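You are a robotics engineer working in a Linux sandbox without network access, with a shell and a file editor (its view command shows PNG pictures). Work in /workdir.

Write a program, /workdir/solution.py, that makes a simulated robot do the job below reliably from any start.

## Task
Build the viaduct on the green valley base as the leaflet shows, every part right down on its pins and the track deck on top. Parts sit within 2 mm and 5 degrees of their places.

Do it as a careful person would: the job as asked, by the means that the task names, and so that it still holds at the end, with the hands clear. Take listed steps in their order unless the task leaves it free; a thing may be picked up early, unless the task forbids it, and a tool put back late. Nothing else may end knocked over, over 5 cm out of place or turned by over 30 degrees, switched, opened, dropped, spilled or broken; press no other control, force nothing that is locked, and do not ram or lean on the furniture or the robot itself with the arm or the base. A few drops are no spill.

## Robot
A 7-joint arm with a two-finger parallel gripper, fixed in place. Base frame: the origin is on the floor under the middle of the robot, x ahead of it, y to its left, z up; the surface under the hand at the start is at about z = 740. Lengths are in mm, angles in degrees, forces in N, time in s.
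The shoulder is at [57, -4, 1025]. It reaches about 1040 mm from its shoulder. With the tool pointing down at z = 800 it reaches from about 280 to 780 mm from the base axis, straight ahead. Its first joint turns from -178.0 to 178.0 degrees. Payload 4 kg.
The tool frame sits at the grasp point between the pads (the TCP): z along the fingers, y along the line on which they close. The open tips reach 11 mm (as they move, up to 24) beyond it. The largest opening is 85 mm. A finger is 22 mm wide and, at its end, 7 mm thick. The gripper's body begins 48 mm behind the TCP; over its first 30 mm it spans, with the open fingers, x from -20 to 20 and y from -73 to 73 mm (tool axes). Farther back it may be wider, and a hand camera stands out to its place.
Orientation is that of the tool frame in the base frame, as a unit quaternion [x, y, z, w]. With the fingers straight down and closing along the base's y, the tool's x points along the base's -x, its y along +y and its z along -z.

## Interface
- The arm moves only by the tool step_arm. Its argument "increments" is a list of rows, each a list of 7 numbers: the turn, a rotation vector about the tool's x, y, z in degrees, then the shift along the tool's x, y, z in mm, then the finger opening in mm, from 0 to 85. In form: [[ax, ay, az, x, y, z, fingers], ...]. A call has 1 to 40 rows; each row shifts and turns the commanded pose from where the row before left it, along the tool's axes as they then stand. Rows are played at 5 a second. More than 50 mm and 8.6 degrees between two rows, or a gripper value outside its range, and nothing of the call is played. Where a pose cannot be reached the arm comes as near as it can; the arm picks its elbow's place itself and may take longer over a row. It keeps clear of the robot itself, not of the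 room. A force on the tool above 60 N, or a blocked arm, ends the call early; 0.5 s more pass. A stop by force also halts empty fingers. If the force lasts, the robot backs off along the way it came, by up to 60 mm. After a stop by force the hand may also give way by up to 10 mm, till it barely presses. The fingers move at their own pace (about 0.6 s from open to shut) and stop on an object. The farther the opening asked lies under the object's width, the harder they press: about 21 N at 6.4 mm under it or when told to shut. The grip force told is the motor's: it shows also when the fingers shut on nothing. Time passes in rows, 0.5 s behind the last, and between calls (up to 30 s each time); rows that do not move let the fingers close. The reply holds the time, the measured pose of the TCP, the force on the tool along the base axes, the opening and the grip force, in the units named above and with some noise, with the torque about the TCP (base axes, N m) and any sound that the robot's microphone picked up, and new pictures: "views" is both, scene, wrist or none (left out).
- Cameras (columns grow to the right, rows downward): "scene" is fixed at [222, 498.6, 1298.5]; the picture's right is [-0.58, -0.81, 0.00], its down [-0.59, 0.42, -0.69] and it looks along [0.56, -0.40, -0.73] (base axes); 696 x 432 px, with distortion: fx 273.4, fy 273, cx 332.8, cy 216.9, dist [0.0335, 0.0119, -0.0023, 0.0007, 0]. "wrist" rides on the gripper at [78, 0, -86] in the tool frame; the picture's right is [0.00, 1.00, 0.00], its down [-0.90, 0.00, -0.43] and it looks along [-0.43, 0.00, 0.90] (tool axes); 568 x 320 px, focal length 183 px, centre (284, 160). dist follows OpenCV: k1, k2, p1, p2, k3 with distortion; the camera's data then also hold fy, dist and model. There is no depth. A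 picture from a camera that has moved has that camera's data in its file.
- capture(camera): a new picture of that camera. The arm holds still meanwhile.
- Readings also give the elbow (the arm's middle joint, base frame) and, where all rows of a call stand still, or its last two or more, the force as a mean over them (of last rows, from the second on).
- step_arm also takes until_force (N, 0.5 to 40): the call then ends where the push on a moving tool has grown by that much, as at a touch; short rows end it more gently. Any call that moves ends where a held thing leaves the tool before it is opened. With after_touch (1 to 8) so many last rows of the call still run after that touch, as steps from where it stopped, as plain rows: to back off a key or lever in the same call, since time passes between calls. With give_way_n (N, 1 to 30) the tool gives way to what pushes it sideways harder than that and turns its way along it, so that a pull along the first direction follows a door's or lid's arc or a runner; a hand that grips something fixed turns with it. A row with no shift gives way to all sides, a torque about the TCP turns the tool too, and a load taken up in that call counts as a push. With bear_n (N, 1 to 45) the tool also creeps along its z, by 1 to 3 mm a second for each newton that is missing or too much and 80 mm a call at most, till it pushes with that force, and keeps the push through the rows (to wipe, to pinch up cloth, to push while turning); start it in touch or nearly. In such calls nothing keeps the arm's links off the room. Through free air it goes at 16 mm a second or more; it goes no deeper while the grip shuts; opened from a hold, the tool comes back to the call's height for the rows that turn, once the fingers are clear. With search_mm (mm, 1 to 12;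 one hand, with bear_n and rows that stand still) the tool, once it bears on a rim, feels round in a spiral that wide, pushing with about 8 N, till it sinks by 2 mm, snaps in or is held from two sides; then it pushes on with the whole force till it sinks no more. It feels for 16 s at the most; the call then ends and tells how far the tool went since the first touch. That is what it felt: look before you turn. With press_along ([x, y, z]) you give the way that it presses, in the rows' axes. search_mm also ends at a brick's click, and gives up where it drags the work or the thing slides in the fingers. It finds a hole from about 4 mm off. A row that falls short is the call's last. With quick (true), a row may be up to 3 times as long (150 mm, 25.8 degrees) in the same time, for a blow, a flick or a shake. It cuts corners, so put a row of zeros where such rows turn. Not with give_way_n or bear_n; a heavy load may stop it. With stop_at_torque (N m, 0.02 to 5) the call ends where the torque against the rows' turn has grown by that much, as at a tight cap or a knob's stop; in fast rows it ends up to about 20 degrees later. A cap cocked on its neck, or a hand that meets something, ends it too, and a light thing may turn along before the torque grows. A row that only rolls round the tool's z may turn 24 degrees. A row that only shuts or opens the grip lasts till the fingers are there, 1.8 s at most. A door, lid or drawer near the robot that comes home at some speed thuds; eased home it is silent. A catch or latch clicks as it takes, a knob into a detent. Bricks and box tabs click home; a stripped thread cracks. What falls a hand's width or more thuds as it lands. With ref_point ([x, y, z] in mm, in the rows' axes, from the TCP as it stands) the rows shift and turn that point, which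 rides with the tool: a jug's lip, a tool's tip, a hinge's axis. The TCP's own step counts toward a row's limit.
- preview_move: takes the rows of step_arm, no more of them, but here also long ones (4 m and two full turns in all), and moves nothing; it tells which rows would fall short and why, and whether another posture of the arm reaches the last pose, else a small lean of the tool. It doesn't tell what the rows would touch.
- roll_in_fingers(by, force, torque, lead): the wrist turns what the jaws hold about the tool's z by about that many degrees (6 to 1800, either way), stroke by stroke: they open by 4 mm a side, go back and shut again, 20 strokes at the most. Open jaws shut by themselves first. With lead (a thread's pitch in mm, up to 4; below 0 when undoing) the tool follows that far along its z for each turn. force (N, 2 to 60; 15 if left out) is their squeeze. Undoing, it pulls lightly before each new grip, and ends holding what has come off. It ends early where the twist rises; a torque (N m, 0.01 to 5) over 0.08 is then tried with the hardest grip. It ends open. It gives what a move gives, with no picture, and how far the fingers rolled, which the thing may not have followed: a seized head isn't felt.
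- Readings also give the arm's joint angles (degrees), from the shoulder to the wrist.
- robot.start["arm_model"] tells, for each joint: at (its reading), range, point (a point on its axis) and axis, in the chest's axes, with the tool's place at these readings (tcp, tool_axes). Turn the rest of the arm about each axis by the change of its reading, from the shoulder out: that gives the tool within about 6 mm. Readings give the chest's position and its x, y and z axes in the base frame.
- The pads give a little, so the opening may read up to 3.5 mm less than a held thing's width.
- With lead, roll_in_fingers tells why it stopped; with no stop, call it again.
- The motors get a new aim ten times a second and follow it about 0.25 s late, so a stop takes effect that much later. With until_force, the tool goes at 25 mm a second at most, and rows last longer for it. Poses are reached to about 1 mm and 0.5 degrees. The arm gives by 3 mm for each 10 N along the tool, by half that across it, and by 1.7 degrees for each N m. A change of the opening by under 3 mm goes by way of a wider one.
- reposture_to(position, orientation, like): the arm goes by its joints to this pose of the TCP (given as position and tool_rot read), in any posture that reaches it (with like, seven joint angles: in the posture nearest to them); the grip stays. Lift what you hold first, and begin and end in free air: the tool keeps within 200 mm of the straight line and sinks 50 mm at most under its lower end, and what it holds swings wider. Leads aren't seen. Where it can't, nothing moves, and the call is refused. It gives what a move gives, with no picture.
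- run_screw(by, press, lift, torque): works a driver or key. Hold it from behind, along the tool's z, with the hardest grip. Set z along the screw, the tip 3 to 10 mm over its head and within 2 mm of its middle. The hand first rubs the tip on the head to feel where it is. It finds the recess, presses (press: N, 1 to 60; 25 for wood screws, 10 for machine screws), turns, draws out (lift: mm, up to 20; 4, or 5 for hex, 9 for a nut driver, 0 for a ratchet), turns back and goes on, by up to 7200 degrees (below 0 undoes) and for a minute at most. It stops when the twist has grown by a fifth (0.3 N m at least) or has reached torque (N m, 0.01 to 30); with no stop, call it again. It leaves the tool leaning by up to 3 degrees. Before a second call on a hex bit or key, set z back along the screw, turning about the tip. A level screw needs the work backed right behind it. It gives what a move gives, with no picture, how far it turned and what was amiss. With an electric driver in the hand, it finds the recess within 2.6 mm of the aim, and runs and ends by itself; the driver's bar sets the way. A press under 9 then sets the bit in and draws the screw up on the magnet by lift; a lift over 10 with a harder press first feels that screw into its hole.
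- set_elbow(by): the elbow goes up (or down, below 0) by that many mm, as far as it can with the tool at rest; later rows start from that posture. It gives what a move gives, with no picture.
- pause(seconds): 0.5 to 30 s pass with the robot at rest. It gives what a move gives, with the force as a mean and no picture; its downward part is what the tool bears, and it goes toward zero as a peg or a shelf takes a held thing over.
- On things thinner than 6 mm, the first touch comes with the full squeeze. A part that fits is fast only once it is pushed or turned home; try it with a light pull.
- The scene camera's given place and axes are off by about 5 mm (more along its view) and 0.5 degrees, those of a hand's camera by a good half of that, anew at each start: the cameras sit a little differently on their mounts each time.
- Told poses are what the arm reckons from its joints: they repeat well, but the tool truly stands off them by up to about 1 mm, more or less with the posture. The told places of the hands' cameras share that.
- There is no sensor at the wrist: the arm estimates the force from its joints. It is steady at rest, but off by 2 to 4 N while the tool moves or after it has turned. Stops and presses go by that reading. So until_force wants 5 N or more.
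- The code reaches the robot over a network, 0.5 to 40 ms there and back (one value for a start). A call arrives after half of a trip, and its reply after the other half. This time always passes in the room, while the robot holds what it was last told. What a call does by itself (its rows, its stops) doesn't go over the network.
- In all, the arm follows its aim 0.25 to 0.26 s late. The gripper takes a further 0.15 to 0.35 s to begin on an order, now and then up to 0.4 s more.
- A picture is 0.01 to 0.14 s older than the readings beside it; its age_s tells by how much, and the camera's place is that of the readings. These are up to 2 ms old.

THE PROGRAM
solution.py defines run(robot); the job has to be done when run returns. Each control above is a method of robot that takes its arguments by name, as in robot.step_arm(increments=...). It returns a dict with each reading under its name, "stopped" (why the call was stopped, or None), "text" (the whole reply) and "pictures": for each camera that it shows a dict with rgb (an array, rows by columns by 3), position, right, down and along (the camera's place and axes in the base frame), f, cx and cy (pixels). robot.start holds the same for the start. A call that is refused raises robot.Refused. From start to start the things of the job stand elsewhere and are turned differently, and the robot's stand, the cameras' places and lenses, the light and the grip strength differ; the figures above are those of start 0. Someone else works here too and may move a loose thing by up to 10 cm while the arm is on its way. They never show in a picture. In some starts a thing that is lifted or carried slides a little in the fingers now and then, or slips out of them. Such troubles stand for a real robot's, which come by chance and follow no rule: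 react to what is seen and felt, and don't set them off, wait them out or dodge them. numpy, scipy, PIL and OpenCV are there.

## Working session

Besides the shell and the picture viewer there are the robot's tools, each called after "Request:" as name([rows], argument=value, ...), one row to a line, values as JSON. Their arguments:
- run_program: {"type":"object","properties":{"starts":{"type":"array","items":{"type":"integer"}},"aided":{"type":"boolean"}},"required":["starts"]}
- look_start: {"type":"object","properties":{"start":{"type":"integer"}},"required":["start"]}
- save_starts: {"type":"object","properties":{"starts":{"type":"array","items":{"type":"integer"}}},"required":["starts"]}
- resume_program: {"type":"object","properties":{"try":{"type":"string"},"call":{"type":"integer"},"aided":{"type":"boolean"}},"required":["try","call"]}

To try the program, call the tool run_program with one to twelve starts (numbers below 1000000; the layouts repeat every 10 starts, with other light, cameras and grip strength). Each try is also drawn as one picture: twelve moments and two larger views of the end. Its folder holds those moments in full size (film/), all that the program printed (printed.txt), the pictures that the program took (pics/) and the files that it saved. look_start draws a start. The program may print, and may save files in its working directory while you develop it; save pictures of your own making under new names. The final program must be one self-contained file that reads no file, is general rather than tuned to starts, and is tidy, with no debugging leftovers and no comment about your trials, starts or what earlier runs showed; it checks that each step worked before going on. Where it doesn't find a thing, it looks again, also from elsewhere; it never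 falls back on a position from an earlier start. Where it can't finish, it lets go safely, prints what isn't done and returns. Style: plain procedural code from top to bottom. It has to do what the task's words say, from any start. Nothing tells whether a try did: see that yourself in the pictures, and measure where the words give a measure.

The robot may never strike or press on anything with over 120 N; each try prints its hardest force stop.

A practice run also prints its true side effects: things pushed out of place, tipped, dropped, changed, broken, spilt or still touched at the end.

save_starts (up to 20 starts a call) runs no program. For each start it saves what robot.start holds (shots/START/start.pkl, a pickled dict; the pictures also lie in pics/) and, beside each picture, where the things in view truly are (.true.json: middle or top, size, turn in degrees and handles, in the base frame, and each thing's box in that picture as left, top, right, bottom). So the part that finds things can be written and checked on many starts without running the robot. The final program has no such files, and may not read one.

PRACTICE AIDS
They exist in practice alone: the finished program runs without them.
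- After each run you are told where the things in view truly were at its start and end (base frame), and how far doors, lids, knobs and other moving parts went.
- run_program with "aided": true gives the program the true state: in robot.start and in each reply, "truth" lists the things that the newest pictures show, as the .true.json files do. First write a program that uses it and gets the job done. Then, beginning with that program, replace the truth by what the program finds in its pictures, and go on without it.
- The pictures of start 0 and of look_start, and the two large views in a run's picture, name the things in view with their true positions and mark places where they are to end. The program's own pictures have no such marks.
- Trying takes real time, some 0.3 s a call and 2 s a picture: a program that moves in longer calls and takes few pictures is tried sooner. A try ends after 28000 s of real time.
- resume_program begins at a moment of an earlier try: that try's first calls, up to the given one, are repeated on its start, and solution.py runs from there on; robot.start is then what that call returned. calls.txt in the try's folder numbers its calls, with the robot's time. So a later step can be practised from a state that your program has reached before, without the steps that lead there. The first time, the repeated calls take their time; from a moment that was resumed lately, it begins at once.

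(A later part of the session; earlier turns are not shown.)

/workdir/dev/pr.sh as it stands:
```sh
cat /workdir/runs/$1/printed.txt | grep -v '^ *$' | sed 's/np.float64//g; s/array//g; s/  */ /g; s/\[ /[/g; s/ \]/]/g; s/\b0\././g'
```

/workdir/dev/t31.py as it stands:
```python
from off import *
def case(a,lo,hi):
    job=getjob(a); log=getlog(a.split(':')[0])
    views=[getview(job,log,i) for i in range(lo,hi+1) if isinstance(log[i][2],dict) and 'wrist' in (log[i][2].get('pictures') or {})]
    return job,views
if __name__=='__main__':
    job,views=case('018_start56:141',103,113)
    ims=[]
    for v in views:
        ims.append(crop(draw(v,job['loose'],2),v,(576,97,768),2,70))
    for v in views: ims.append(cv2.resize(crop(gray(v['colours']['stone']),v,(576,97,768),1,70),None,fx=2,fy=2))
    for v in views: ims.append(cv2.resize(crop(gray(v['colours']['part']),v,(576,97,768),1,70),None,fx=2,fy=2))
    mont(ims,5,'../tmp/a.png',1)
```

```bash
cd /workdir && cat src/s7_find.py
```

```text
# ---------------------------------------------------------------- finding the parts

CELL = 3.0
PATCH_HEIGHT = 7.0
LEAST_TRUST = 0.45


def missing_kinds(job):
    kinds = [kind for kind, *_ in LEAFLET]
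    for thing in job["built"] + job["loose"]:
        kinds.remove(thing["kind"])
    return kinds


def place_base(job, views):
    """Fits the base to the views, whichever way round it stands."""
    fits = []
    for yaw in (0, 180):
        base = {"kind": "base", "pose": job["front"] @ flat_pose(0, 0, 0, yaw)}
        base["pose"][2, 3] = job["table"]
        for moves in (level_moves(20, 3), level_moves(3, 0.5)):
            change, share, _ = fit_edges([base], [], views, moves)
            base["pose"] = change @ base["pose"]
        fits.append((share, yaw, base))
    share, yaw, base = max(fits)
    if share > 0.4:
        job.update(base=base, front=base["pose"] @ flat_pose(0, 0, 0, yaw))
        find_walls(job, views)
    return share > 0.4


def ground_height(job, points):
    """The height of the table or the base under each point."""
    x, y, _ = np.moveaxis(moved(inverse(job["base"]["pose"]), points), -1, 0)
    return job["table"] + np.interp(x, VALLEY_X, VALLEY_Z, 0, 0) * (np.abs(y) < VALLEY_HALF_WIDTH)


def known_bulk(job):
    return [body for thing in job["built"] + job["loose"]
            for body in bodies_at(bulk_of(thing["kind"]), thing["pose"])]


def mark_unknown(job, view):
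    """Marks the pixels that show neither the hand nor a known part, and how much each tells."""
    pixels = np.stack(np.indices(view["clear"].shape)[::-1], -1)
    ground = on_level(view, pixels.reshape(-1, 2), job["table"])
    before_wall = (wall_distance(job, ground) < 4).reshape(view["clear"].shape)
    view["unknown"] = view["clear"] & ~outline_mask(view, known_bulk(job), np.eye(4), 2)
    view["telling"] = np.float32(view["unknown"] * np.where(before_wall, 0.2, 1))
    view["clues"] = {}


def over_the_ground(job):
    """A grid of points a little above the table, the base and the known parts."""
    grid = table_grid(job, np.arange(-520, 520, CELL), np.arange(-540, 160, CELL))
    points, bodies = grid.reshape(-1, 3), known_bulk(job)
    points[:, 2] = ground_height(job, points) + PATCH_HEIGHT
    buried = np.arange(len(points))
    while len(buried):
        buried = buried[inside_any(bodies, points[buried] - (PATCH_HEIGHT - 1) * UP)]
        points[buried] += 2 * UP
    return points.reshape(grid.shape)


def patches(job, views, colour):
    """Groups of points just above the ground where all views show something unknown."""
    grid = over_the_ground(job)
    points = grid.reshape(-1, 3)
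    base = blockers([job["base"]])
    filled, empty = np.zeros((2, len(points)))
    looks = []
    for view in views:
        mark_unknown(job, view)
        pixels = project(view, points)
        nearness = ramp(length(points - view["camera"][:3, 3]), 700, 350)
        weight = look_up(view["unknown"], pixels) * nearness
        likeness = look_up(view["colours"][colour], pixels)
        filled += weight * likeness
        looks.append(weight * (1 - likeness))
    likely = (filled > 1.5) & (wall_distance(job, points) > 8)
    for view, look in zip(views, looks):
        empty[likely] += look[likely] * ~is_hidden(base, points[likely], view["camera"][:3, 3])
    solid_cells = (likely & (empty < 0.22 * filled)).reshape(grid.shape[:2])
    labels, count = ndimage.label(ndimage.binary_opening(solid_cells, np.ones((3, 3))))
    return [grid[labels == label] for label in range(1, count + 1)]


def edge_field(view):
    """The picture's edges as complex numbers: their strength and twice their normal's angle."""
    level = np.log(cv2.GaussianBlur(view["rgb"], (0, 0), 0.8) + 6)
    down, right = np.gradient(3 * level - 2 * level.mean(-1, keepdims=True), axis=(0, 1))
    edges = ((right + 1j * down) ** 2).sum(-1)
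    return edges / (np.abs(edges) + 0.08 ** 2 + ndimage.gaussian_filter(np.abs(edges), 1.5))


def clues(view, colour):
    """For each pixel, how well a part of this colour may cover it, and the edge that it shows."""
    if colour not in view["clues"]:
        likeness, telling = view["colours"][colour], view["telling"]
        outside = ndimage.distance_transform_edt((likeness < 0.5) & (telling > 0))
        edges = ndimage.gaussian_filter(edge_field(view) * view["unknown"], 1.2)
        layers = [0.5 * likeness * telling - np.minimum(outside, 12) / 4, edges.real, edges.imag]
        view["clues"][colour] = np.float32(np.stack(layers, -1))
    return view["clues"][colour]


def rough_scores(views, kind, frames):
    """For each of many poses of a part, how well its edges agree with the clues."""
    shape = SHAPES[kind]
    edges = shape["main edges"][np.linspace(0, len(shape["main edges"]) - 1, 60).astype(int)]
    points = np.concatenate([edges[:, :3], edges[:, :3] + unit(edges[:, 3:6])])
    points = np.float32(np.c_[points, np.ones(len(points))])
    scores = np.zeros(len(frames))
    for view in views:
        in_camera = inverse(view["camera"]) @ frames
        x, y, z = np.float32(in_camera[:, :3].swapaxes(0, 1)) @ points.T
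        flat = (x + 1j * y) / np.maximum(z, 1) * np.float32(view["focal"][0])
        pixels, along = flat[:, :60] + complex(*view["centre"]), flat[:, 60:] - flat[:, :60]
        seen = cv2.remap(clues(view, shape["colour"]), pixels.real.copy(), pixels.imag.copy(),
                         cv2.INTER_LINEAR)
        eyes = -np.einsum("nij,ni->nj", in_camera[:, :3, :3], in_camera[:, :3, 3])
        one, other = (eyes @ normals.T > (normals * edges[:, :3]).sum(1)
                      for normals in (edges[:, 6:9], edges[:, 9:12]))
        along = along ** 2 / (np.abs(along) ** 2 + 0.02)
        crossing = seen[..., 1] * along.real + seen[..., 2] * along.imag
        scores += (seen[..., 0] - 4 * crossing * (one | other)).mean(1)
    return scores


def many_poses(positions, turns):
    frames = np.tile(np.eye(4), (len(turns), 1, 1))
    frames[:, :3, :3] = Rotation.from_rotvec(turns).as_matrix()
    frames[:, :3, 3] = positions
    return frames


def sunk_by(job, corners):
    """How far a part with these corners lies in the table or the base; grazing it doesn't count."""
    inward = 4 * unit(corners.mean(-2, keepdims=True) - corners)
    return (ground_height(job, corners + inward) - corners[..., 2]).max(-1)


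def shaken(job, kind, frames, amount, any_way_up):
    """The poses, each moved at random by about that many mm, but not into the ground."""
    shape = SHAPES[kind]
    shifts, turns = job["random"].normal(0, amount, (2, len(frames), 3))
    if not any_way_up:
        shifts[:, 2] = turns[:, :2] = 0
    turns /= np.sqrt(shape["size"] @ shape["size"] - shape["size"] ** 2) / 2
    frames = frames @ many_poses(shape["middle"] + shifts, turns) @ pose(-shape["middle"])
    corners = shape["corners"] @ frames[:, :3, :3].swapaxes(1, 2) + frames[:, None, :3, 3]
    sunk = sunk_by(job, corners)
    frames[:, 2, 3] += np.maximum(sunk, 0) if any_way_up else sunk
    return frames


def first_guesses(job, kind, patch, any_way_up):
    """Many poses in which a part rests on the ground and covers some of a patch."""
    shape, random = SHAPES[kind], job["random"]
    rests = np.repeat(shape["rests"] if any_way_up else shape["rests"][:1], 1500, axis=0)
    places = patch[random.integers(len(patch), size=len(rests))] - PATCH_HEIGHT * UP
    frames = many_poses(places, np.outer(random.uniform(0, 2 * np.pi, len(rests)), UP)) @ rests
    offsets = random.uniform(-0.4, 0.4, (len(rests), 3)) * shape["size"]
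    frames[:, :2, 3] += np.einsum("nij,nj->ni", frames[:, :2, :3], offsets)
    return shaken(job, kind, frames, 4, any_way_up)


def climb(job, views, kind, frames, amounts, any_way_up):
    """Betters each pose by random steps of these sizes. Gives the poses, the best first."""
    for amount in amounts:
        copies = np.tile(frames, (15, 1, 1))
        tries = np.concatenate([frames, shaken(job, kind, copies, amount, any_way_up)])
        scores = rough_scores(views, kind, tries).reshape(-1, len(frames))
        frames = tries[scores.argmax(0) * len(frames) + np.arange(len(frames))]
    return frames[np.argsort(-scores.max(0))]


def refitted(job, views, thing, moves):
    """The part with its edges laid on the views, their amount and the trust in the fit."""
    others = all_but(known_things(job), thing)
    for some_moves in moves:
        change, share, amount = fit_edges([thing], others, views, some_moves)
        thing = dict(thing, pose=change @ thing["pose"])
    return dict(thing, amount=amount, trust=share * colour_share(thing, others, views))


def may_lean(job, thing):
    """How likely a leaning pose is: it has to be out of the ground and propped by something."""
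    shape = SHAPES[thing["kind"]]
    if sunk_by(job, moved(thing["pose"], shape["corners"])) > 3:
        return 0.6
    return 0.94 if clearance(obstacles(job), moved(thing["pose"], shape["skin"])) < 3 else 0.82


def weighed(views, thing):
    """A fitted part with its merit, which tells how much of the unknown in the views it explains.

    It loses trust if its outline, over all views, is not mostly filled with its colour.
    """
    covered, area = 0.0, 1.0
    for view in views:
        inside = outline_mask(view, bulk_of(thing["kind"]), thing["pose"])
        likeness = view["colours"][SHAPES[thing["kind"]]["colour"]]
        covered += (2 * likeness[inside] - 1) @ view["telling"][inside]
        area += view["telling"][inside].sum()
    return dict(thing, merit=covered + 30 * thing["amount"] * (thing["trust"] - 0.4),
                trust=thing["trust"] * ramp(covered / area, -0.5, 0.3))


def settle(job, views, thing):
    """Fits a part as lying flat on the ground or, if that is worse, as leaning."""
    shape, frame = SHAPES[thing["kind"]], thing["pose"]
    rest = max(shape["rests"], key=lambda rest: rest[2, :3] @ frame[2, :3])
    flat = flat_pose(*middle_of(thing)[:2], ground_height(job, middle_of(thing)),
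                     heading((frame @ inverse(rest))[:3, 0])) @ rest
    moves = [level_moves(3, turn_for(thing, 6))]
    if thing["kind"] == "deck":
        moves.append([[*15 * flat[:3, 0], 0, 0, 0]])
    fit = refitted(job, views, dict(thing, pose=flat), moves)
    if not np.allclose(flat, frame):
        leaning = refitted(job, views, thing, [any_moves(thing, 1.5)] * 2)
        leaning["trust"] *= may_lean(job, leaning)
        fit = max(fit, leaning, key=lambda fit: fit["trust"])
    return weighed(views, fit)


def fit_patch(job, views, patch, kind, any_way_up):
    """The part of this kind that explains a patch best."""
    middle = SHAPES[kind]["middle"]
    frames = first_guesses(job, kind, patch, any_way_up)
    scores = np.concatenate([rough_scores(views, kind, some) for some in batches(frames)])
    frames = frames[np.argsort(-scores)[:len(frames) // 100]]
    best = climb(job, views, kind, frames,
                 np.geomspace(6, 0.8, 18 if any_way_up else 8), any_way_up)[0]
    turns = Rotation.create_group("O" if any_way_up else "C4").as_rotvec()
    frames = climb(job, views, kind, best @ many_poses(middle, turns) @ pose(-middle),
                   np.geomspace(2, 0.4, 12 if any_way_up else 5), any_way_up)
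    return max((settle(job, views, {"kind": kind, "pose": frame}) for frame in frames[:8]),
               key=lambda thing: thing["merit"])


def nearest_views(job, views, points):
    """The few nearest views in which neither the hand nor the base hides most of the points."""
    planes = blockers([job["base"]])
    return sorted((view for view in views if in_sight(view, planes, points).mean() > 0.5),
                  key=lambda view: length(view["camera"][:3, 3] - points.mean(0)))[:6]


def name_patch(job, views, patch, any_way_up):
    """The missing parts that a patch may show, the likeliest first."""
    near = nearest_views(job, views, patch[::7])
    for view in all_but(views, *near):
        view["clues"].clear()
    span = 2 * length(patch - patch.mean(0)).max()
    least, most = (0.15, np.inf) if any_way_up else (0.3, 2.6)
    fits = []
    for kind in sorted(set(missing_kinds(job))) if near else ():
        shape = SHAPES[kind]
        likeness = np.mean([look_up(view["colours"][shape["colour"]], project(view, patch))
                            for view in near])
        if likeness > least and least < span / length(shape["size"]) < most:
            fits += [fit_patch(job, near, patch, kind, way) for way in {False, any_way_up}]
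    return sorted(fits, key=lambda thing: -thing["merit"])


def place_is_taken(job, thing):
    """Whether a part would lie in a known one, or where a thing that is not of the kit lies."""
    middle, skin = middle_of(thing), moved(thing["pose"], SHAPES[thing["kind"]]["skin"])
    return (any(depth_outside(body, skin).min() < -3.5 for body in known_bulk(job))
            or any(length(middle_of(other) - middle) < 10 for other in job["built"] + job["loose"])
            or any(depth_outside(body, middle) < 6 for body in job["foreign"]))


def least_trust(job):
    return LEAST_TRUST - 0.02 * min(job["misses"], 5)


def find_parts(job, views, any_way_up):
    """Adds the missing parts that the views show to the loose ones, the doubtful ones last."""
    least = least_trust(job) if any_way_up else 0.5
    while missing_kinds(job):
        named = [name_patch(job, views, patch, any_way_up) for patch in patches(job, views, "part")
                 if inside_any(job["foreign"], patch).mean() < 0.9]
        count = len(job["loose"])
        for thing in sorted((fits[0] for fits in named if fits), key=lambda thing: -thing["trust"]):
            if (thing["trust"] > (least if len(job["loose"]) == count else 0.6)
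                    and thing["kind"] in missing_kinds(job) and not place_is_taken(job, thing)):
                job["loose"].append(thing)
        job.setdefault("dbg", []).append(named)  # DBG
        if len(job["loose"]) == count:
            break


def map_clutter(job, views):
    """Covers whatever else lies on the table with low blocks that the hand keeps out of."""
    tile = 12.0
    job["clutter"] = []
    known = obstacles(job)
    cells = np.concatenate([np.zeros((0, 3)), *patches(job, views, "not table")])
    tiles = np.unique(np.floor(moved(inverse(job["front"]), cells)[:, :2] / tile), axis=0) * tile
    strips = []
    for x, y in tiles:
        centre = moved(job["front"], [(x + tile / 2, y + tile / 2, 7)])
        if clearance(known, centre) > 20 and wall_distance(job, centre)[0] > 30:
            if strips and strips[-1][0] == x and strips[-1][2] >= y - tile:
                strips[-1][2] = y + tile
            else:
                strips.append([x, y, y + tile])
    blocks = [block((x, x + tile), ys, (0, 30)) for x, *ys in strips]
    job["clutter"] = bodies_at(blocks, job["front"])
    if not missing_kinds(job):
        job["foreign"] = job["foreign"] or job["clutter"]
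```

```bash
cd /workdir && cat src/s8_plan.py
```

```text
# ---------------------------------------------------------------- planning grips

WIDEST_GRIP = 76.0
LEAST_ROOM = 1.0


def grip_on(points, across, tilt, offset, depth):
    """The pads round a cloud of points: the tool's pose, the width and the smaller contact area.

    They close along 'across', stand 'offset' from the middle and reach 'depth' below the top.
    There is no grip where they would meet a wedge and squeeze it out.
    """
    ahead = unit(np.cross(UP, across))
    tool = np.eye(4)
    tool[:3, :3] = np.stack([ahead, across, np.cross(ahead, across)], 1)
    tool = tool @ pose(turn=(0, tilt, 0))
    along = points @ ahead - offset - ((points @ ahead).min() + (points @ ahead).max()) / 2
    near = points[np.abs(along) < 11]
    lowest = max(near[:, 2].max() - depth, near[:, 2].min() + 2)
    centre = near.mean(0) - along[np.abs(along) < 11].mean() * ahead
    centre[2] = (lowest + near[:, 2].max()) / 2
    corner = 11 * abs(tool[2, 0]) + (np.ptp(near @ across) / 2 + 10) * abs(across[2])
    tool[:3, 3] = centre + tool[:3, 2] * (lowest + corner - centre[2]) / tool[2, 2]
    x, y, z = moved(inverse(tool), points).T
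    y, *further_out = (y[(np.abs(x - aside) < 11) & (z < -out)]
                       for aside, out in ((0, 0), (0, 4), (-4, 0), (4, 0)))
    if (min(map(len, further_out)) < 4 or np.ptp(y) > WIDEST_GRIP
            or min(map(np.ptp, further_out)) < np.ptp(y) - 2.5):
        return None, 0.0, 0.0
    area = 2.0 * min((y < y.min() + 0.3).sum(), (y > y.max() - 0.3).sum())
    return tool @ pose((0, (y.min() + y.max()) / 2, -tip_reach(np.ptp(y)))), np.ptp(y), area


def list_grips(points, directions, tilts, least_offset=0.0, extra_cost=0.0):
    """Grips on a cloud of points: each with its cost, the tool's pose, width and contact area."""
    grips = []
    height = np.ptp(points[:, 2])
    for across in directions:
        spare = min(np.ptp(points @ unit(np.cross(UP, across))) / 2 - 9, 45)
        offsets = around(spare, 12) if spare > 5 else around(least_offset, 3)
        depths = (24, 17, 10) if height > 20 else (max(height - 2, 1), 0.6 * height)
        for tilt, offset, depth in itertools.product(tilts, offsets, depths):
            tool, width, area = grip_on(points, across, tilt, offset, depth)
            cost = (extra_cost + ((tilt - 5) / 35) ** 2 + (offset / 16) ** 2 + 4 * abs(across[2])
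                    + 2 * (1 - depth / depths[0]) + 120 / (area + 30))
            if width:
                grips.append({"cost": cost, "tool": tool, "width": width, "area": area})
    return grips


def square_grips(thing, axes, tilts, least_offset=0.0):
    """Grips with the pads flat on the part's faces."""
    points = moved(thing["pose"], skin_points(bulk_of(thing["kind"]), 2))
    directions = [side * thing["pose"][:3, axis] for axis in axes for side in (-1, 1)
                  if abs(thing["pose"][2, axis]) < 0.75]
    return list_grips(points, directions, tilts, least_offset)


def rough_grips(thing):
    """Grips that only serve to get a part out of a tight spot: askew, or on a side wall."""
    bodies = bodies_at(bulk_of(thing["kind"]), thing["pose"])
    is_channel = thing["kind"] in ("girder", "deck")
    yaws = heading(thing["pose"][:3, 0]) + np.arange(90, 450, 180 if is_channel else 15)
    directions = [(flat_pose(0, 0, 0, yaw) @ pose(turn=(0, roll, 0)))[:3, 0]
                  for yaw in yaws for roll in (around(30, 10) if is_channel else around(14, 7))]
    return [grip for group in ([bodies[1:2], bodies[2:3]] if is_channel else [bodies])
            for grip in list_grips(skin_points(group, 2), directions, around(45, 15), 0, 3.0)]


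def stand_at(job, things, tool, width, gaps, most_lean):
    """How the hand can stand at a grip: the cost, the pose brought into reach and the opening."""
    pivot = moved(tool, (0, 0, 16))
    lifted, lean = leaned_into_reach(raised(tool, 6), pivot + 6 * UP)
    tool = raised(lifted, -6)
    found = lean <= most_lean and best_posture(job, hover(tool, 70)) and best_posture(job, tool)
    over_table = moved(tool, hand_points(job, width)[0])[:, 2].min() > job["table"] + 0.8
    options = []
    for gap in gaps if found and over_table else ():
        room = hand_room(job, things, tool, width + 2 * gap)
        if room >= LEAST_ROOM:
            cost = found[1] + 0.6 * lean + (max(8 - room, 0) / 4) ** 2 + (gaps[0] - gap) / 4
            options.append((cost, tool, min(width + 2 * gap, 85)))
        if not -4 < room < 8:
            break
    return min(options, key=lambda option: option[0], default=None)


def fouls(job, thing, grip):
    """Whether a pad would bear on one of the part's pins, or the rest of the hand on the part."""
    shape, in_hand = SHAPES[thing["kind"]], inverse(grip["tool"]) @ thing["pose"]
    pins = [corner for body in shape["bodies"] if body["is_pin"] for corner in body["corners"]]
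    x, y, z = moved(in_hand, np.reshape(pins, (-1, 3))).T
    on_pad = (np.abs(x) < 13) & (np.abs(y) > grip["width"] / 2) & (z < tip_reach(grip["width"]) + 2)
    rest = moved(inverse(in_hand), hand_points(job, grip["width"])[1])
    return on_pad.any() or any(depth_outside(body, rest).min() < 4 for body in shape["bodies"])


def hidden_share(job, planes, thing, tool):
    """How much of a part other things hide from the camera when the tool is at a pose."""
    corners = np.concatenate([body["corners"] for body in bulk_of(thing["kind"])])
    return is_hidden(planes, moved(thing["pose"], corners), (tool @ job["mount"])[:3, 3]).mean()


def times_tried(job, tool):
    """How often the hand has already stood much like this for the present step."""
    return sum(length((tool - other)[:3, 3]) < 25 and length(turn_of(inverse(other) @ tool)) < 25
               for other in job["tried"])


def best_plan(job, thing, grips, goals, limit=np.inf):
    """The cheapest way, below a limit, to take a thing to one of the goals, or None."""
    things, planes = obstacles(job, thing), blockers(all_but(known_things(job), thing))
    best = None
    for grip in sorted(grips, key=lambda grip: grip["cost"]):
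        if grip["cost"] >= limit - 0.3:
            break
        pick = stand_at(job, things, grip["tool"], grip["width"], (6, 3.5, 2), 3)
        if not pick or fouls(job, thing, grip):
            continue
        picking = (grip["cost"] + pick[0] + 4 * hidden_share(job, planes, thing, pick[1])
                   + times_tried(job, pick[1]) ** 2)
        for extra, goal in goals:
            tool = goal @ inverse(thing["pose"]) @ grip["tool"]
            cost = picking + extra + (angle_between(tool[:3, 2], -UP) / 45) ** 2
            place = (cost < limit and tool[2, 2] < -0.5
                     and stand_at(job, things, tool, grip["width"], (5, 3), 6))
            if place and cost + place[0] < limit:
                limit = cost + place[0]
                best = {"cost": limit, "thing": thing, "width": grip["width"], "goal": goal,
                        "in hand": inverse(grip["tool"]) @ thing["pose"],
                        "pick": pick[1], "opening": pick[2], "place": place[1], "release": place[2]}
    return best


def steps_left(job):
    done = [thing["step"] for thing in job["built"]]
    return [step for step in LEAFLET if step not in done]


def seat_of(job, step):
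    _, x, z, yaw = step
    return job["base"]["pose"] @ flat_pose(x, 0, z, yaw)


def plan_fitting(job, step, candidates):
    """The best way to take one of these parts straight to its seat, or None."""
    kind = step[0]
    goals = [(0, seat_of(job, step) @ flat_pose(0, 0, 0, yaw))
             for yaw in ((0,) if kind == "abutment" else (0, 180))]
    best = None
    for thing in candidates:
        if thing["kind"] == kind and turns_to_upright(kind, thing["pose"]) == 0:
            grips = [grip for grip in square_grips(thing, SHAPES[kind]["grip_axes"], around(40, 10))
                     if grip["area"] > 50]
            best = best_plan(job, thing, grips, goals, best["cost"] if best else np.inf) or best
    return best


def turns_to_upright(kind, frame):
    """How many quarter turns in the fingers it takes to stand a part up."""
    if frame[2, 2] > 0.995:
        return 0
    level_axis = np.abs(frame[2, :2]).argmin()
    can_turn = frame[2, 2] > -0.3 and SHAPES[kind]["size"][level_axis] < WIDEST_GRIP
    return 1 if can_turn or frame[2, 2] > 0.7 else 2


def free_spots(job, thing):
    """A few places in the middle of the work area that have the most room round them."""
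    things = obstacles(job, thing)
    places = table_grid(job, around(220, 20), np.arange(-380, -130, 20)).reshape(-1, 3)
    room = (things["planes"] @ np.c_[places + 5 * UP, np.ones(len(places))].T).max(1).min(0)
    worth = (np.minimum(np.minimum(room, wall_distance(job, places) - 70), 110)
             - 0.2 * np.abs(length(places[:, :2]) - 530))
    spots = []
    for _ in range(3):
        spots.append(places[worth.argmax()])
        worth[length(places - spots[-1]) < 90] = -np.inf
    return spots


def awkwardness(job, things, kind, goal):
    """The cost of a part's heading for its next move: to its seat, or one more quarter turn."""
    turns = turns_to_upright(kind, goal)
    if turns == 0:
        due = next(step for step in steps_left(job) if step[0] == kind)
        return angle_between(goal[:3, 0], seat_of(job, due)[:3, 0]) / 120
    lean = -goal[:3, 2] if turns == 1 else goal[:3, 0]
    tool = tool_pose(moved(goal, SHAPES[kind]["middle"]) + 30 * UP, heading(lean), 50)
    return (stand_at(job, things, tool, 40, (6,), 0) or [4.0])[0]


def parking_goals(job, thing, frames):
    """Poses at the free spots, each with a cost, for a part that lies as in one of the frames."""
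    shape, things = SHAPES[thing["kind"]], obstacles(job, thing)
    goals = []
    for (rank, spot), frame in itertools.product(enumerate(free_spots(job, thing)), frames):
        low = [*moved(frame, shape["middle"])[:2], moved(frame, shape["corners"])[:, 2].min()]
        straight = heading(job["front"][:3, 0]) - heading(frame[:3, 0])
        for turn in range(0, 360, 30):
            goal = flat_pose(*spot, straight + turn) @ pose(-np.array(low)) @ frame
            skin = moved(goal, shape["skin"])
            if min(clearance(things, skin), wall_distance(job, skin).min()) > 12:
                goals.append((0.4 * rank + awkwardness(job, things, thing["kind"], goal), goal))
    return sorted(goals, key=lambda goal: goal[0])


def plan_parking(job, thing, limit):
    """A way to take a part to a free spot, if it can be, nearer to upright; or None."""
    kind = thing["kind"]
    turns = turns_to_upright(kind, thing["pose"])
    grips = square_grips(thing, (0, 1, 2), np.arange(-45, 56, 10), 9)
    better = [rest for rest in SHAPES[kind]["rests"] if turns_to_upright(kind, rest) < turns]
    plan = better and best_plan(job, thing, grips, parking_goals(job, thing, better), limit + 3)
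    return plan or best_plan(job, thing, grips + rough_grips(thing),
                             parking_goals(job, thing, [thing["pose"]]), limit)


def open_ground(job, point):
    """Where to shove a part from this point: along the base, past its end or to the middle."""
    x, y, _ = moved(inverse(job["front"]), point)
    if abs(x) < max(VALLEY_X) + 25 and y > VALLEY_HALF_WIDTH:
        ends = moved(job["front"], [(-300, y, 0), (300, y, 0)])
        return ends[(length(ends - point) - 2 * wall_distance(job, ends)).argmin()]
    beside_base = abs(x) > max(VALLEY_X) and y > -1.5 * VALLEY_HALF_WIDTH
    return moved(job["front"], (np.sign(x) * 280, y - 130, 0) if beside_base else (x / 2, -240, 0))


def fingers_behind(job, skin, way, turned):
    """The shut hand, so turned, with its tips low behind a part; and how high they touch it."""
    points = moved(turned, hand_points(job, 0)[0])
    lift = skin[:, 2].min() + 3 - points[:, 2].min()
    low = points[points[:, 2] + lift < skin[:, 2].max()]
    front = low[low @ way > (low @ way).max() - 2].mean(0)
    behind = skin.mean(0) + way * (((skin - skin.mean(0)) @ way).min() - 5)
    return pose((*(behind - front)[:2], lift)) @ turned, front[2] + lift - skin[:, 2].min()


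def plan_shoving(job, thing):
    """A way to shove a part that can't be gripped toward open ground, or None."""
    things = obstacles(job, thing)
    skin = moved(thing["pose"], skin_points(bulk_of(thing["kind"]), 4))
    needed = min(clearance(things, skin + 3 * UP), 4) - 1
    inward = heading(open_ground(job, middle_of(thing)) - middle_of(thing))

    def shove_at(turn, side, tilt, roll):
        way = flat_pose(0, 0, 0, inward + turn)[:3, 0]
        turned = tool_pose((0, 0, 0), inward + side, tilt) @ pose(turn=(roll, 0, 0))
        return way, *fingers_behind(job, skin, way, turned)

    def trouble(way, tool, far):
        tool = pose(far * way) @ tool
        found = best_posture(job, raised(tool, 6)) and best_posture(job, hover(tool, 70))
        return ((found[1] if found else 30 + leaned_into_reach(tool, tip_of(tool))[1])
                + (max(8 - hand_room(job, things, tool, 0), 0) / 4) ** 2
                + 3 * max(needed - clearance(things, skin + 3 * UP + far * way), 0))

    def cost(angles):
        way, tool, height = shove_at(*angles)
        return (np.sum((angles / (25, np.inf, 40, 30)) ** 2) + height / 8
                + times_tried(job, tool) ** 2 + max(trouble(way, tool, far) for far in (0, 30)))

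    best = differential_evolution(cost, [(-60, 60), (0, 360), (-55, 55), (-42, 42)],
                                  strategy="rand1bin", maxiter=45, popsize=20, recombination=0.9,
                                  seed=job["random"], polish=False)
    way, tool, _ = shove_at(*best.x)
    far = 30
    while far < 70 and trouble(way, tool, far + 10) < max(trouble(way, tool, 30), 3):
        far += 10
    plan = {"cost": best.fun, "thing": thing, "pick": tool, "opening": 0, "shove": far * way}
    return plan if best.fun < 14 else None


def plans_to_put_down(job):
    """A few ways to set the held part down: as it lay before or, failing that, as it hangs."""
    thing, plans = job["held"], []
    things = obstacles(job, thing)
    tools = [(extra, goal @ inverse(job["in hand"]))
             for extra, goal in parking_goals(job, thing, [thing["pose"]]) + [(3, thing["pose"])]]
    tools += [(9, tool_pose(spot, heading(spot), 0)) for spot in free_spots(job, thing)]
    points = np.concatenate([hand_points(job, job["opening"])[0] + (0, 0, 2),
                             moved(job["in hand"], SHAPES[thing["kind"]]["corners"])])
    for extra, tool in tools:
        tool = raised(tool, max(job["table"] - moved(tool, points)[:, 2].min(), 0))
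        place = stand_at(job, things, tool, job["opening"], (5, 3, 2), 6)
        if place:
            plans.append({"cost": extra + place[0], "place": place[1], "release": place[2]})
    return sorted(plans, key=lambda plan: plan["cost"])[::1 + len(plans) // 8]


def plan_step(job, step):
    """The next move toward a step and its plan: to fit a part, or else to get at one."""
    seated = {"kind": step[0], "pose": seat_of(job, step)}
    in_the_way = [thing for thing in job["loose"] if gap_between(seated, thing) < 16]
    candidates = in_the_way or [thing for thing in job["loose"] if thing["kind"] == step[0]]
    plan = len(in_the_way) < 2 and plan_fitting(job, step, candidates)
    if plan:
        return "fit", plan
    neighbours = [other for thing in candidates
                  for other in sorted(job["loose"], key=lambda other: gap_between(thing, other))
                  if other["kind"] != thing["kind"] and gap_between(thing, other) < 80]
    for thing in candidates + neighbours:
        plan = (plan_parking(job, thing, 9 - job["misses"]) or plan_shoving(job, thing)
                or plan_parking(job, thing, np.inf))
        if plan:
            return "shove" if "shove" in plan else "park", plan
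    return None, None


def gap_between(thing, other):
    skin = moved(inverse(other["pose"]) @ thing["pose"], SHAPES[thing["kind"]]["skin"])
    return min(depth_outside(body, skin).min() for body in bulk_of(other["kind"]))
```

```bash
cd /workdir && cat src/s9_run.py
```

```text
# ---------------------------------------------------------------- keeping track of the parts

def note(job, *a): a[0] == "STEP" and "_keep" in globals() and _keep(job); print(f"[{len(globals().get('_LOG', [])) - 1}]", *[np.round(x, 2) if isinstance(x, (float, np.floating)) else x for x in a])  # DBG
def dd(a, b): e = inverse(a) @ b; return np.r_[e[:3, 3], turn_of(e)]  # DBG
def lose(job, thing, place):
    """Notes that a part is no longer where it was thought to be, and where to look for it."""
    job["loose"] = all_but(job["loose"], thing)
    job["lost at"].append(np.array([*place[:2], job["table"]]))


def looks_gone(job, thing, views):
    """Whether the views show neither the colour nor the edges of a part at its place."""
    others = all_but(known_things(job), thing)
    return (colour_share(thing, others, views, unseen=1.0) < 0.55
            and fit_edges([thing], others, views, level_moves(1.5, 1))[1] < 0.62)


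def forget_gone(job, views):
    """Drops the loose parts whose places the views show empty, and tells whether there were any."""
    gone = [thing for thing in job["loose"] if looks_gone(job, thing, views)]
    for thing in gone:
        note(job, "GONE", thing["kind"], middle_of(thing), colour_share(thing, all_but(known_things(job), thing), views, unseen=1.0))  # DBG
        lose(job, thing, middle_of(thing))
    return bool(gone)


def close_views(job, views, thing):
    return [view for view in nearest_views(job, views, middle_of(thing)[None])
            if length(view["camera"][:3, 3] - middle_of(thing)) < 380]


def review(job, views):
    """Checks the loose parts and finds those that have moved. Gives the ones only glimpsed."""
    forget_gone(job, views)
    for thing in list(job["loose"]):
        near = close_views(job, views, thing)
        if len(near) > 1:
            fit = refitted(job, near, thing, [level_moves(2, turn_for(thing, 3))])
            if 0 < fit["trust"] < max(least_trust(job), 0.75 * thing["trust"]):
                note(job, "MOVED", thing["kind"], middle_of(thing), thing["trust"], fit["trust"])  # DBG
                lose(job, thing, middle_of(thing))
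    count = len(job["loose"])
    find_parts(job, views, True)
    return [thing for thing in job["loose"][count:] if len(close_views(job, views, thing)) < 3]


def look_round(job, place):
    """Pictures of a place from above and from four sides."""
    views = []
    for offset in ((0, 0), (-90, -70), (-90, 70), (90, 70), (90, -70)):
        target = place + job["front"][:3, :2] @ offset
        tilt = np.interp(length(target[:2]), (400, 800), (0, 20))
        wished = vantage(job, target, heading(place), tilt, 250)
        target += (off_the_walls(job, wished) - wished)[:3, 3]
        views += look_at(job, target, heading(place), tilt, 250)
    return views


def look_closer(job, thing):
    """Finds a part anew in pictures that centre on it. If they tell nothing, it keeps its pose."""
    views = look_round(job, np.array([*middle_of(thing)[:2], job["table"]]))
    lose(job, thing, middle_of(thing))
    review(job, views)
    if (thing["kind"] in missing_kinds(job)
            and not (place_is_taken(job, thing) or looks_gone(job, thing, views))):
        job["loose"].append(thing)
    note(job, "closer", len(views), missing_kinds(job), [(t["kind"], middle_of(t), t["pose"][2, :3], round(t["trust"], 2)) for t in job["loose"][-1:]])  # DBG


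def search(job, kind):
    """Looks for lost parts where they were last seen and, if that fails, all over."""
    if not job["lost at"] and any(thing["kind"] == kind for thing in job["loose"]):
        return
    shut_empty(job)
    glimpsed = []
    for _ in range(4):
        if job["lost at"] and missing_kinds(job):
            glimpsed += review(job, look_round(job, job["lost at"].pop(0)))
            note(job, "searched", len(glimpsed), missing_kinds(job), [(t["kind"], middle_of(t), t["pose"][2, :3], round(t["trust"], 2)) for t in job["loose"][-1:]])  # DBG
    if missing_kinds(job):
        views = survey(job)
        glimpsed += review(job, views)
        map_clutter(job, views)
        note(job, "surveyed", len(views), missing_kinds(job), [(t["kind"], middle_of(t), t["pose"][2, :3], round(t["trust"], 2)) for t in job["loose"][-1:]])  # DBG
    for thing in glimpsed:
        look_closer(job, thing)
    check_open_seats(job)


# ---------------------------------------------------------------- checking the work

def sight_work(job, view, others):
    """The small change of pose that lays the base, and what stands on it, on this picture."""
    moves = np.diag([1, 1, 1, 0, 0, 0.15])[[0, 1, 2, 5]]
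    return fit_edges([job["base"]] + job["built"], others, [view], moves)[0]


def is_seated(thing):
    """Whether a part was seen at its seat with each corner at its proper height."""
    corners = SHAPES[thing["kind"]]["corners"]
    errors = moved(thing["pose"], corners) - moved(thing["seat"], corners)
    return (thing["trust"] > 0.8 * LEAST_TRUST and np.abs(errors[:, 2]).max() < 2.0
            and length(errors.mean(0)[:2]) < 2.5)


def measure_at_seat(job, thing, views, moves):
    """Fits a part near its seat, in views that are lined up on the rest of the work."""
    thing["pose"] = thing["seat"]
    others = all_but(known_things(job), thing)
    views = [dict(view, camera=inverse(sight_work(job, view, [thing])) @ view["camera"])
             for view in views]
    for some_moves in moves:
        change, share, _ = fit_edges([thing], others, views, some_moves)
        thing["pose"] = change @ thing["pose"]
    thing["trust"] = share * colour_share(thing, others, views)
    note(job, "  seated?", thing["kind"].split()[-1], dd(thing["seat"], thing["pose"]), is_seated(thing), share, thing["trust"])  # DBG


def try_on_girders(job, deck, views):
    """Takes the deck to lie loose on top of the girders if that suits the views better."""
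    fits = [dict(deck)]
    for x, yaw in lattice(around(24, 24), around(15, 3)):
        deck["pose"] = deck["seat"] @ flat_pose(x, 0, 7, yaw)
        fits.append(refitted(job, views, deck, [level_moves(14, 2), any_moves(deck, 1)]))
    deck.update(max((fit for fit in fits if fit["pose"][2, 3] > deck["seat"][2, 3] - 2),
                    key=lambda fit: fit["trust"]))
    note(job, "  on girders?", dd(deck["seat"], deck["pose"]), deck["trust"])  # DBG


def inspect(job, thing):
    """Measures a part at its seat from near by, from the side and from above."""
    shape, away = SHAPES[thing["kind"]], heading(job["front"][:3, 1])
    to_end = 0.45 * shape["size"][0] * job["front"][:3, 0]
    shut_empty(job)
    views = []
    for side, tilt in itertools.product((-1, 1), (55, 20)):
        point = moved(thing["seat"], shape["middle"]) + side * to_end
        views += look_at(job, point, away + 15 * side, tilt, 170)
    all_ways = np.diag([1.5] * 3 + [turn_for(thing, 4)] * 3)
    measure_at_seat(job, thing, views, [np.diag([6, 6, 10, 0, 0, 0])[:3], all_ways, all_ways])
    if thing["kind"] == "deck" and not is_seated(thing):
        try_on_girders(job, thing, views)


def check_seat(job, thing, views):
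    """Counts a part as built if it is seen to sit; else it is loose where it lies, or lost."""
    job["built"] = all_but(job["built"], thing)
    job["loose"] = all_but(job["loose"], thing) + [thing]
    measure_at_seat(job, thing, views, [level_moves(3, turn_for(thing, 3))])
    if thing["kind"] == "deck" or thing["trust"] < 0.5 or not is_seated(thing):
        inspect(job, thing)
    if is_seated(thing):
        job["loose"] = all_but(job["loose"], thing)
        job["built"].append(thing)
    elif thing["trust"] < LEAST_TRUST:
        lose(job, thing, thing["seat"][:3, 3])


def check_open_seats(job):
    """Looks whether parts that are nowhere to be found are at their seats after all."""
    for step in steps_left(job):
        if step in job["begun"] and step[0] in missing_kinds(job):
            check_seat(job, {"kind": step[0], "step": step, "seat": seat_of(job, step)}, [])
    job["lost at"] = []


def check_work(job):
    """Looks along the viaduct from its side and checks each part of it again."""
    away = heading(job["front"][:3, 1])
    shut_empty(job)
    views = []
    for x in (-150, -50, 50, 150):
        views += look_at(job, moved(job["front"], (x, 0, 65)), away, 55, 210)
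    note(job, "CHECK", len(views))  # DBG
    for thing in list(job["built"]):
        near = [view for view in views if length(view["camera"][:3, 3] - middle_of(thing)) < 290]
        if near:
            check_seat(job, thing, near)


# ---------------------------------------------------------------- handling

TOUCH, PUSH = 8.0, 15.0
LONG_PARTS = ("girder", "deck")


def feel_to(job, goal, force=TOUCH):
    """Moves the tool slowly till it is there or touches something, and gives the height left."""
    step = 3 if length(goal[:3, 3] - job["tool"][:3, 3]) < 40 else 5
    slide(job, goal, step=step, until_force=force)
    return job["tool"][2, 3] - goal[2, 3]


def rise(job):
    """Lifts the hand, gently at first, over the loose parts."""
    slide(job, hover(job["tool"], 12), step=6)
    height = moved(job["tool"], hand_points(job, 0)[0])[:, 2].min() - job["table"]
    slide(job, hover(job["tool"], max((88 if job["held"] else 102) - height, 40)), step=20)


def let_go(job, opening):
    set_grip(job, opening)
    job["held"] = None
    rise(job)


def holds(job):
    """Whether the part is still in the fingers; one that has slipped out is noted as lost."""
    if job["held"] and job["reply"]["stopped"]:
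        set_grip(job, 0)
    if job["held"] and job["opening"] < 0.5 * job["gripped"]["width"]:
        note(job, "SLIPPED", job["tool"][:3, 3])  # DBG
        lose(job, job["held"], tip_of(job["tool"]))
        job["held"] = None
    return bool(job["held"])


def backed_off(job, tool):
    """A pose over the loose parts from which the camera sees what is to be gripped."""
    things = obstacles(job)
    height = max(job["table"] + 95 - tip_of(tool)[2], 50)
    for share in (1, 0.5, 0):
        shift = tool[:3, 2] * (1, 1, 0) * share * height / tool[2, 2]
        above = hover(pose(shift) @ tool, height)
        if best_posture(job, above) and room_at(job, things, above) > 10:
            break
    return above


def sight_part(job, thing):
    """Looks closely at a loose part. Gives the change of its pose, or None if things have moved."""
    view = snap(job)
    if forget_gone(job, [view]):
        return None
    change, share, amount = fit_edges([thing], all_but(known_things(job), thing), [view],
                                      level_moves(4, turn_for(thing, 5)))
    note(job, "  look", dd(thing["pose"], change @ thing["pose"])[[0, 1, 5]], share)  # DBG
    if amount and share < least_trust(job):
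        lose(job, thing, middle_of(thing))
        return None
    thing["pose"] = change @ thing["pose"]
    return change


def squared(in_hand, planned):
    """A part's pose in the hand once the pads have centred it and turned it flat against them."""
    error = in_hand @ inverse(planned)
    x, _, z = moved(error, (0, 0, 15)) - (0, 0, 15)
    return pose((x, 0, z)) @ turned_about(planned, (0, 0, 15), (0, turn_of(error)[1], 0))


def edge_patterns(view, clouds):
    """For each cloud of points, the strength and direction of the picture's edges at them."""
    edges = edge_field(view)
    patterns = np.array([ndimage.map_coordinates(edges, project(view, points).T[::-1], order=1)
                         for points in clouds])
    return unit(patterns - patterns.sum(1, keepdims=True) / max(patterns.shape[1], 1))


def grip_record(job, view):
    """How the part sits and looks between the fingers before it is lifted."""
    part = dict(job["held"], pose=view["tool"] @ job["in hand"])
    planes = blockers(all_but(known_things(job), job["held"]) + [part])
    points = moved(part["pose"], skin_points(SHAPES[part["kind"]]["bodies"], 1.2))
    points = points[length(points - view["camera"][:3, 3]) < 200]
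    points = points[in_sight(view, planes, points)]
    return {"in hand": job["in hand"], "width": job["opening"],
            "points": moved(inverse(view["tool"]), points),
            "edges": edge_patterns(view, [points])[0]}


def slid_by(job, view):
    """How far the part has slid down since it was gripped, or None if it has moved otherwise."""
    def likeness(tools):
        clouds = [moved(tool, job["gripped"]["points"]) for tool in tools]
        return (edge_patterns(view, clouds) @ job["gripped"]["edges"].conj()).real

    drops = np.arange(-8, 10, 0.25)
    straight = likeness([raised(view["tool"], -drop) for drop in drops])
    askew = likeness([raised(view["tool"], -drop)
                      @ turned_about(pose((x, 0, 0)), (x, 0, 15), (0, tilt, 0))
                      for drop, x, tilt in lattice(range(-3, 9), around(3, 1.5), (-10, -5, 5, 10))])
    note(job, "  slide", drops[straight.argmax()], straight.max(), askew.max())  # DBG
    return drops[straight.argmax()] if straight.max() > max(0.42, askew.max() - 0.015) else None


def measure_in_hand(job, view):
    """Finds how the part sits in the fingers now, and tells whether it can be fitted so."""
    drop = slid_by(job, view)
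    if drop is None or abs(drop) > (1 if job["held"]["kind"] in LONG_PARTS else 8):
        return False
    part = dict(job["held"], pose=raised(view["tool"], -drop) @ job["gripped"]["in hand"])
    change, share, _ = fit_edges([part], [], [view], level_moves(1.5, turn_for(part, 1)))
    error = inverse(part["pose"]) @ change @ part["pose"]
    note(job, "  hand", dd(np.eye(4), error)[[0, 1, 5]], share)  # DBG
    half_error = pose(error[:3, 3] / 2, turn_of(error) / 2)
    job["in hand"] = inverse(view["tool"]) @ part["pose"] @ half_error
    return share > least_trust(job)


def reach_for(job, plan):
    """Looks closely at the part and lowers the fingers to it. Tells whether they are there."""
    thing = plan["thing"]
    set_grip(job, plan["opening"])
    change = sight_part(job, thing) if travel(job, backed_off(job, plan["pick"])) else None
    if change is None:
        note(job, "NO PICK")  # DBG
        return False
    goal = change @ plan["pick"]
    if feel_to(job, raised(goal, 30)) < 3 and feel_to(job, goal) < 3:
        return True
    note(job, "BAD REACH", dd(goal, job["tool"]), job["reply"]["contact_force"])  # DBG
    back_away(job, plan)
    return False


def back_away(job, plan):
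    """Leaves a part that was not where, or not as, it was expected."""
    let_go(job, plan["opening"])
    lose(job, plan["thing"], middle_of(plan["thing"]))
    job["misses"] += 1


def shove(job, plan):
    feel_to(job, pose(plan["shove"]) @ job["tool"])
    rise(job)
    lose(job, plan["thing"], middle_of(plan["thing"]) + plan["shove"])


def draw_out(job):
    """Draws the held part out toward the robot if it lies under the girders."""
    corners = SHAPES[job["held"]["kind"]]["corners"]
    x, y, z = moved(inverse(job["front"]) @ job["held"]["pose"], corners).T
    spanned = any(thing["kind"] == "girder" for thing in job["built"])
    if spanned and y.min() < 20 and y.max() > -20 and z.mean() < 80 and abs(x.mean()) < 170:
        feel_to(job, raised(job["tool"], 8))
        feel_to(job, pose(-(y.max() + 22) * job["front"][:3, 1]) @ job["tool"])


def pick(job, plan, squarely):
    """Grips the part that is between the fingers, lifts it and tells whether it is held."""
    set_grip(job, 0)
    view = snap(job)
    note(job, "  grip", job["opening"], plan["width"])  # DBG
    if not (0.8 if squarely else 0.6) * plan["width"] < job["opening"] < plan["width"] + 4:
        note(job, "BAD GRIP")  # DBG
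        back_away(job, plan)
        return False
    in_hand = inverse(job["tool"]) @ plan["thing"]["pose"]
    job["held"] = plan["thing"]
    job["in hand"] = squared(in_hand, plan["in hand"]) if squarely else in_hand
    job["gripped"] = grip_record(job, view)
    draw_out(job)
    rise(job)
    return holds(job)


def carry(job, goal):
    """Takes the held part to a pose and tells whether it has arrived there."""
    for _ in range(2):
        arrived = travel(job, goal)
        if not holds(job):
            return False
        if arrived:
            return True
        note(job, "NO WAY")  # DBG
    return False


def park(job, plan):
    """Sets the held part down at a free spot and looks how it has come to lie."""
    thing = job["held"]
    if carry(job, hover(plan["place"], 85)):
        slide(job, raised(plan["place"], 40), step=15)
        feel_to(job, raised(plan["place"], -1.5))
        note(job, "parked", (job["tool"] - plan["place"])[2, 3])  # DBG
        thing["pose"] = job["tool"] @ job["in hand"]
        let_go(job, plan["release"])
        shut_empty(job)
        look_closer(job, thing)


def lower_on(job, seat):
    """Lowers the held part on a seat by feel and gives how far above the seat it comes to rest.

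    Girders and the deck go down a little aside, clear of what stands at one of their ends. A part
    that sticks on the tapers of its pins is pushed on.
    """
    def tool_at(aside, height):
        shifted = pose(aside * job["base"]["pose"][:3, 0] + 6 * UP) @ seat
        leaned = leaned_into_reach(shifted @ inverse(job["in hand"]), shifted[:3, 3])[0]
        return raised(leaned, height - 6)

    def height():
        return (job["tool"] @ job["in hand"] - seat)[2, 3]

    kind, aside = job["held"]["kind"], 0.0
    if kind == "deck":
        feel_to(job, tool_at(2, -4))
        if height() > 4.3:
            return height()
        aside = -0.5
        feel_to(job, tool_at(aside, height()))
    elif kind == "girder" and sum(step[0] == kind for step in steps_left(job)) > 1:
        feel_to(job, tool_at(2.5, 10))
        feel_to(job, tool_at(0, 7))
    feel_to(job, tool_at(aside, -5))
    if kind not in LONG_PARTS and 2 < height() < 7.3:
        note(job, "  PUSH", height())  # DBG
        feel_to(job, raised(job["tool"], -height() - 3), PUSH)
        if not measure_in_hand(job, snap(job)):
            return np.inf
    return height()


def fit_on(job, plan, step):
    """Lowers the held part on its pins, trying a little to the sides if it doesn't go down."""
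    thing = job["held"]
    thing.update(seat=plan["goal"], step=step)
    job["begun"].add(step)
    for attempt in range(4) if carry(job, hover(plan["place"], 30)) else ():
        view = snap(job)
        if not (holds(job) and measure_in_hand(job, view)):
            break
        in_fingers = dict(thing, pose=view["tool"] @ job["in hand"])
        seat = sight_work(job, view, [in_fingers]) @ plan["goal"]
        seat[2, 3] = plan["goal"][2, 3]
        spread = min(0.8 + 0.15 * job["misses"], 2.4) if attempt else 0.0
        nudge = moved(flat_pose(0, 0, 0, 137.5 * job["misses"]), (spread, 0, 0))
        height = lower_on(job, pose(nudge) @ seat)
        note(job, "  lowered", nudge[:2], height, dd(plan["goal"], job["tool"] @ job["in hand"]), job["reply"]["contact_force"])  # DBG
        if not holds(job):
            break
        if -3.5 < height < 2:
            set_grip(job, plan["release"])
            job["held"] = None
            break
        job["misses"] += 1
        slide(job, hover(job["tool"], 30 + (plan["place"] - job["tool"])[2, 3]), step=8)
    if not job["held"] and length((job["tool"] - plan["place"])[:2, 3]) < 40:
        rise(job)
        check_seat(job, thing, [snap(job)])


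def put_aside(job):
    """Gets rid of a part that could not be fitted: at a free spot, or else on what is under it."""
    for plan in plans_to_put_down(job) if holds(job) else ():
        if job["held"]:
            park(job, plan)
    if job["held"]:
        feel_to(job, raised(job["tool"], job["table"] - tip_of(job["tool"])[2]))
        lose(job, job["held"], tip_of(job["tool"]))
        let_go(job, min(job["opening"] + 8, 85))


# ---------------------------------------------------------------- the job

MOST_MOVES_FOR_A_STEP = 18


def new_job(robot):
    """All that is known of the robot, the room and the parts."""
    job = {"robot": robot, "grip": 85.0, "hand points": {}, "random": np.random.default_rng(0),
           "table": 740.0, "middle": np.array([470.0, 0.0]), "calibrated": False, "wood": None,
           "walls": [], "foreign": [], "base": None, "built": [], "loose": [], "held": None,
           "lost at": [], "surveys": 0, "begun": set(), "tried": [], "misses": 0}
    job["clutter"] = [block((-1500, 1500), (-1500, 1500), (0, job["table"] + 100))]
    take_in(job, robot.start)
    job["mount"] = inverse(job["tool"]) @ told_pose(robot.start["pictures"]["wrist"])
    return job


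def take_stock(job):
    """Finds the base, the walls and the parts, and tells whether building can begin."""
    set_grip(job, 0)
    for _ in range(3) if seek_base(job) else ():
        views = survey(job)
        if calibrate(job, views) and place_base(job, views):
            find_parts(job, views, False)
            map_clutter(job, views)
            note(job, "stock", missing_kinds(job), job["table"], job["mount"][:3, 3], dd(np.eye(4), job["base"]["pose"]), min(t["trust"] for t in job["loose"]))  # DBG
            return True
    return False


def make_move(job, step):
    """Does one thing toward a step. Parts that can't be got at are looked for anew."""
    search(job, step[0])
    move, plan = plan_step(job, step)
    note(job, "STEP", step[:2], move, plan and (plan["thing"]["kind"], middle_of(plan["thing"])[:2].round(), plan["thing"]["pose"][2, :3].round(1), round(plan["cost"], 1)))  # DBG
    if not move:
        job["loose"] = [thing for thing in job["loose"] if thing["kind"] != step[0]]
        job["misses"] += 1
        return
    job["tried"].append(plan["pick"])
    if not reach_for(job, plan):
        return
    if move == "shove":
        shove(job, plan)
    elif move == "park" and pick(job, plan, False):
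        park(job, plan)
    elif move == "fit" and pick(job, plan, True):
        fit_on(job, plan, step)
    put_aside(job)
    if job["built"] and (step in steps_left(job) or not steps_left(job)):
        check_work(job)


def build(job):
    """Works through the leaflet until it is done or one step has had all its tries."""
    moves = {step: 0 for step in LEAFLET}
    while steps_left(job):
        step = steps_left(job)[0]
        if moves[step] == MOST_MOVES_FOR_A_STEP:
            break
        if moves[step] == 0:
            job.update(misses=0, tried=[])
        moves[step] += 1
        make_move(job, step)


def run(robot):
    job = new_job(robot)
    if take_stock(job):
        build(job)
        travel(job, tool_pose([*job["middle"], job["table"] + 220], heading(job["middle"]), 0))
    else:
        print("The valley base was not found.")
    for kind, x, *_ in steps_left(job):
        print(f"Not done: the {kind} at {x} mm from the middle of the base.")
    if not steps_left(job):
        print("The viaduct is built.")
```

```bash
cd /workdir && export OMP_NUM_THREADS=1 && cat dev/t49.py | head -60; cat dev/ev.sh; grep -n "stock\|searched\|surveyed\|MOVED\|GONE\|closer" runs/035_start120/printed.txt | cut -c1-260 | head -30
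```

```text
from t31 import *
r=sys.argv[1]; n=min(pickle.load(open(f'../runs/{r}/jobs.pkl','rb')))
job,views=case(f'{r}:{n}',1,n); views=views[-14:]
job['loose']=[]; job['foreign']=[]; job['random']=np.random.default_rng(0)
find_parts(job,views,False)
for k,named in enumerate(job['dbg']):
    print('round',k)
    for f in named:
        if f: print('  ',[(t['kind'],middle_of(t)[:2].round().tolist(),round(float(t['trust']),2),int(t['merit'])) for t in f[:2]])
for r in /workdir/runs/$1*; do r=${r##*/}; echo "== $r"; bash /workdir/dev/pr.sh $r | grep -E "SLIP|GONE|MOVED|BAD|NO |park|shove|None|surveyed|PUSH|False|route|REFUSED|POSTURE|Error|line|DROP|thud${2:+|$2}" | grep -v 'seated? deck.*\.0$' | sed "s/[(),']//g" | cut -c1-${3:-110}; done
1:[32] stock ['footing'] 740.2 [ 76.56  -0.76 -89.62] [771.73 -56.98 740.2    0.     0.   -89.99] 0.6
13:[78] MOVED cap [420.46  -9.45 746.2 ] 0.64 0.46
14:[78] closer 5 [] [('abutment', array([452.73, 163.72, 769.7 ]), array([0., 0., 1.]), np.float64(0.71))]
31:[139] searched 0 [] [('footing', array([527.08, 208.65, 747.2 ]), array([0., 0., 1.]), np.float64(0.84))]
101:[319] searched 0 [] [('cap', array([451.32,  56.23, 746.2 ]), array([0., 0., 1.]), np.float64(0.83))]
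106:[345] closer 5 [] [('cap', array([452.89, 162.37, 746.2 ]), array([0., 0., 1.]), np.float64(0.83))]
```

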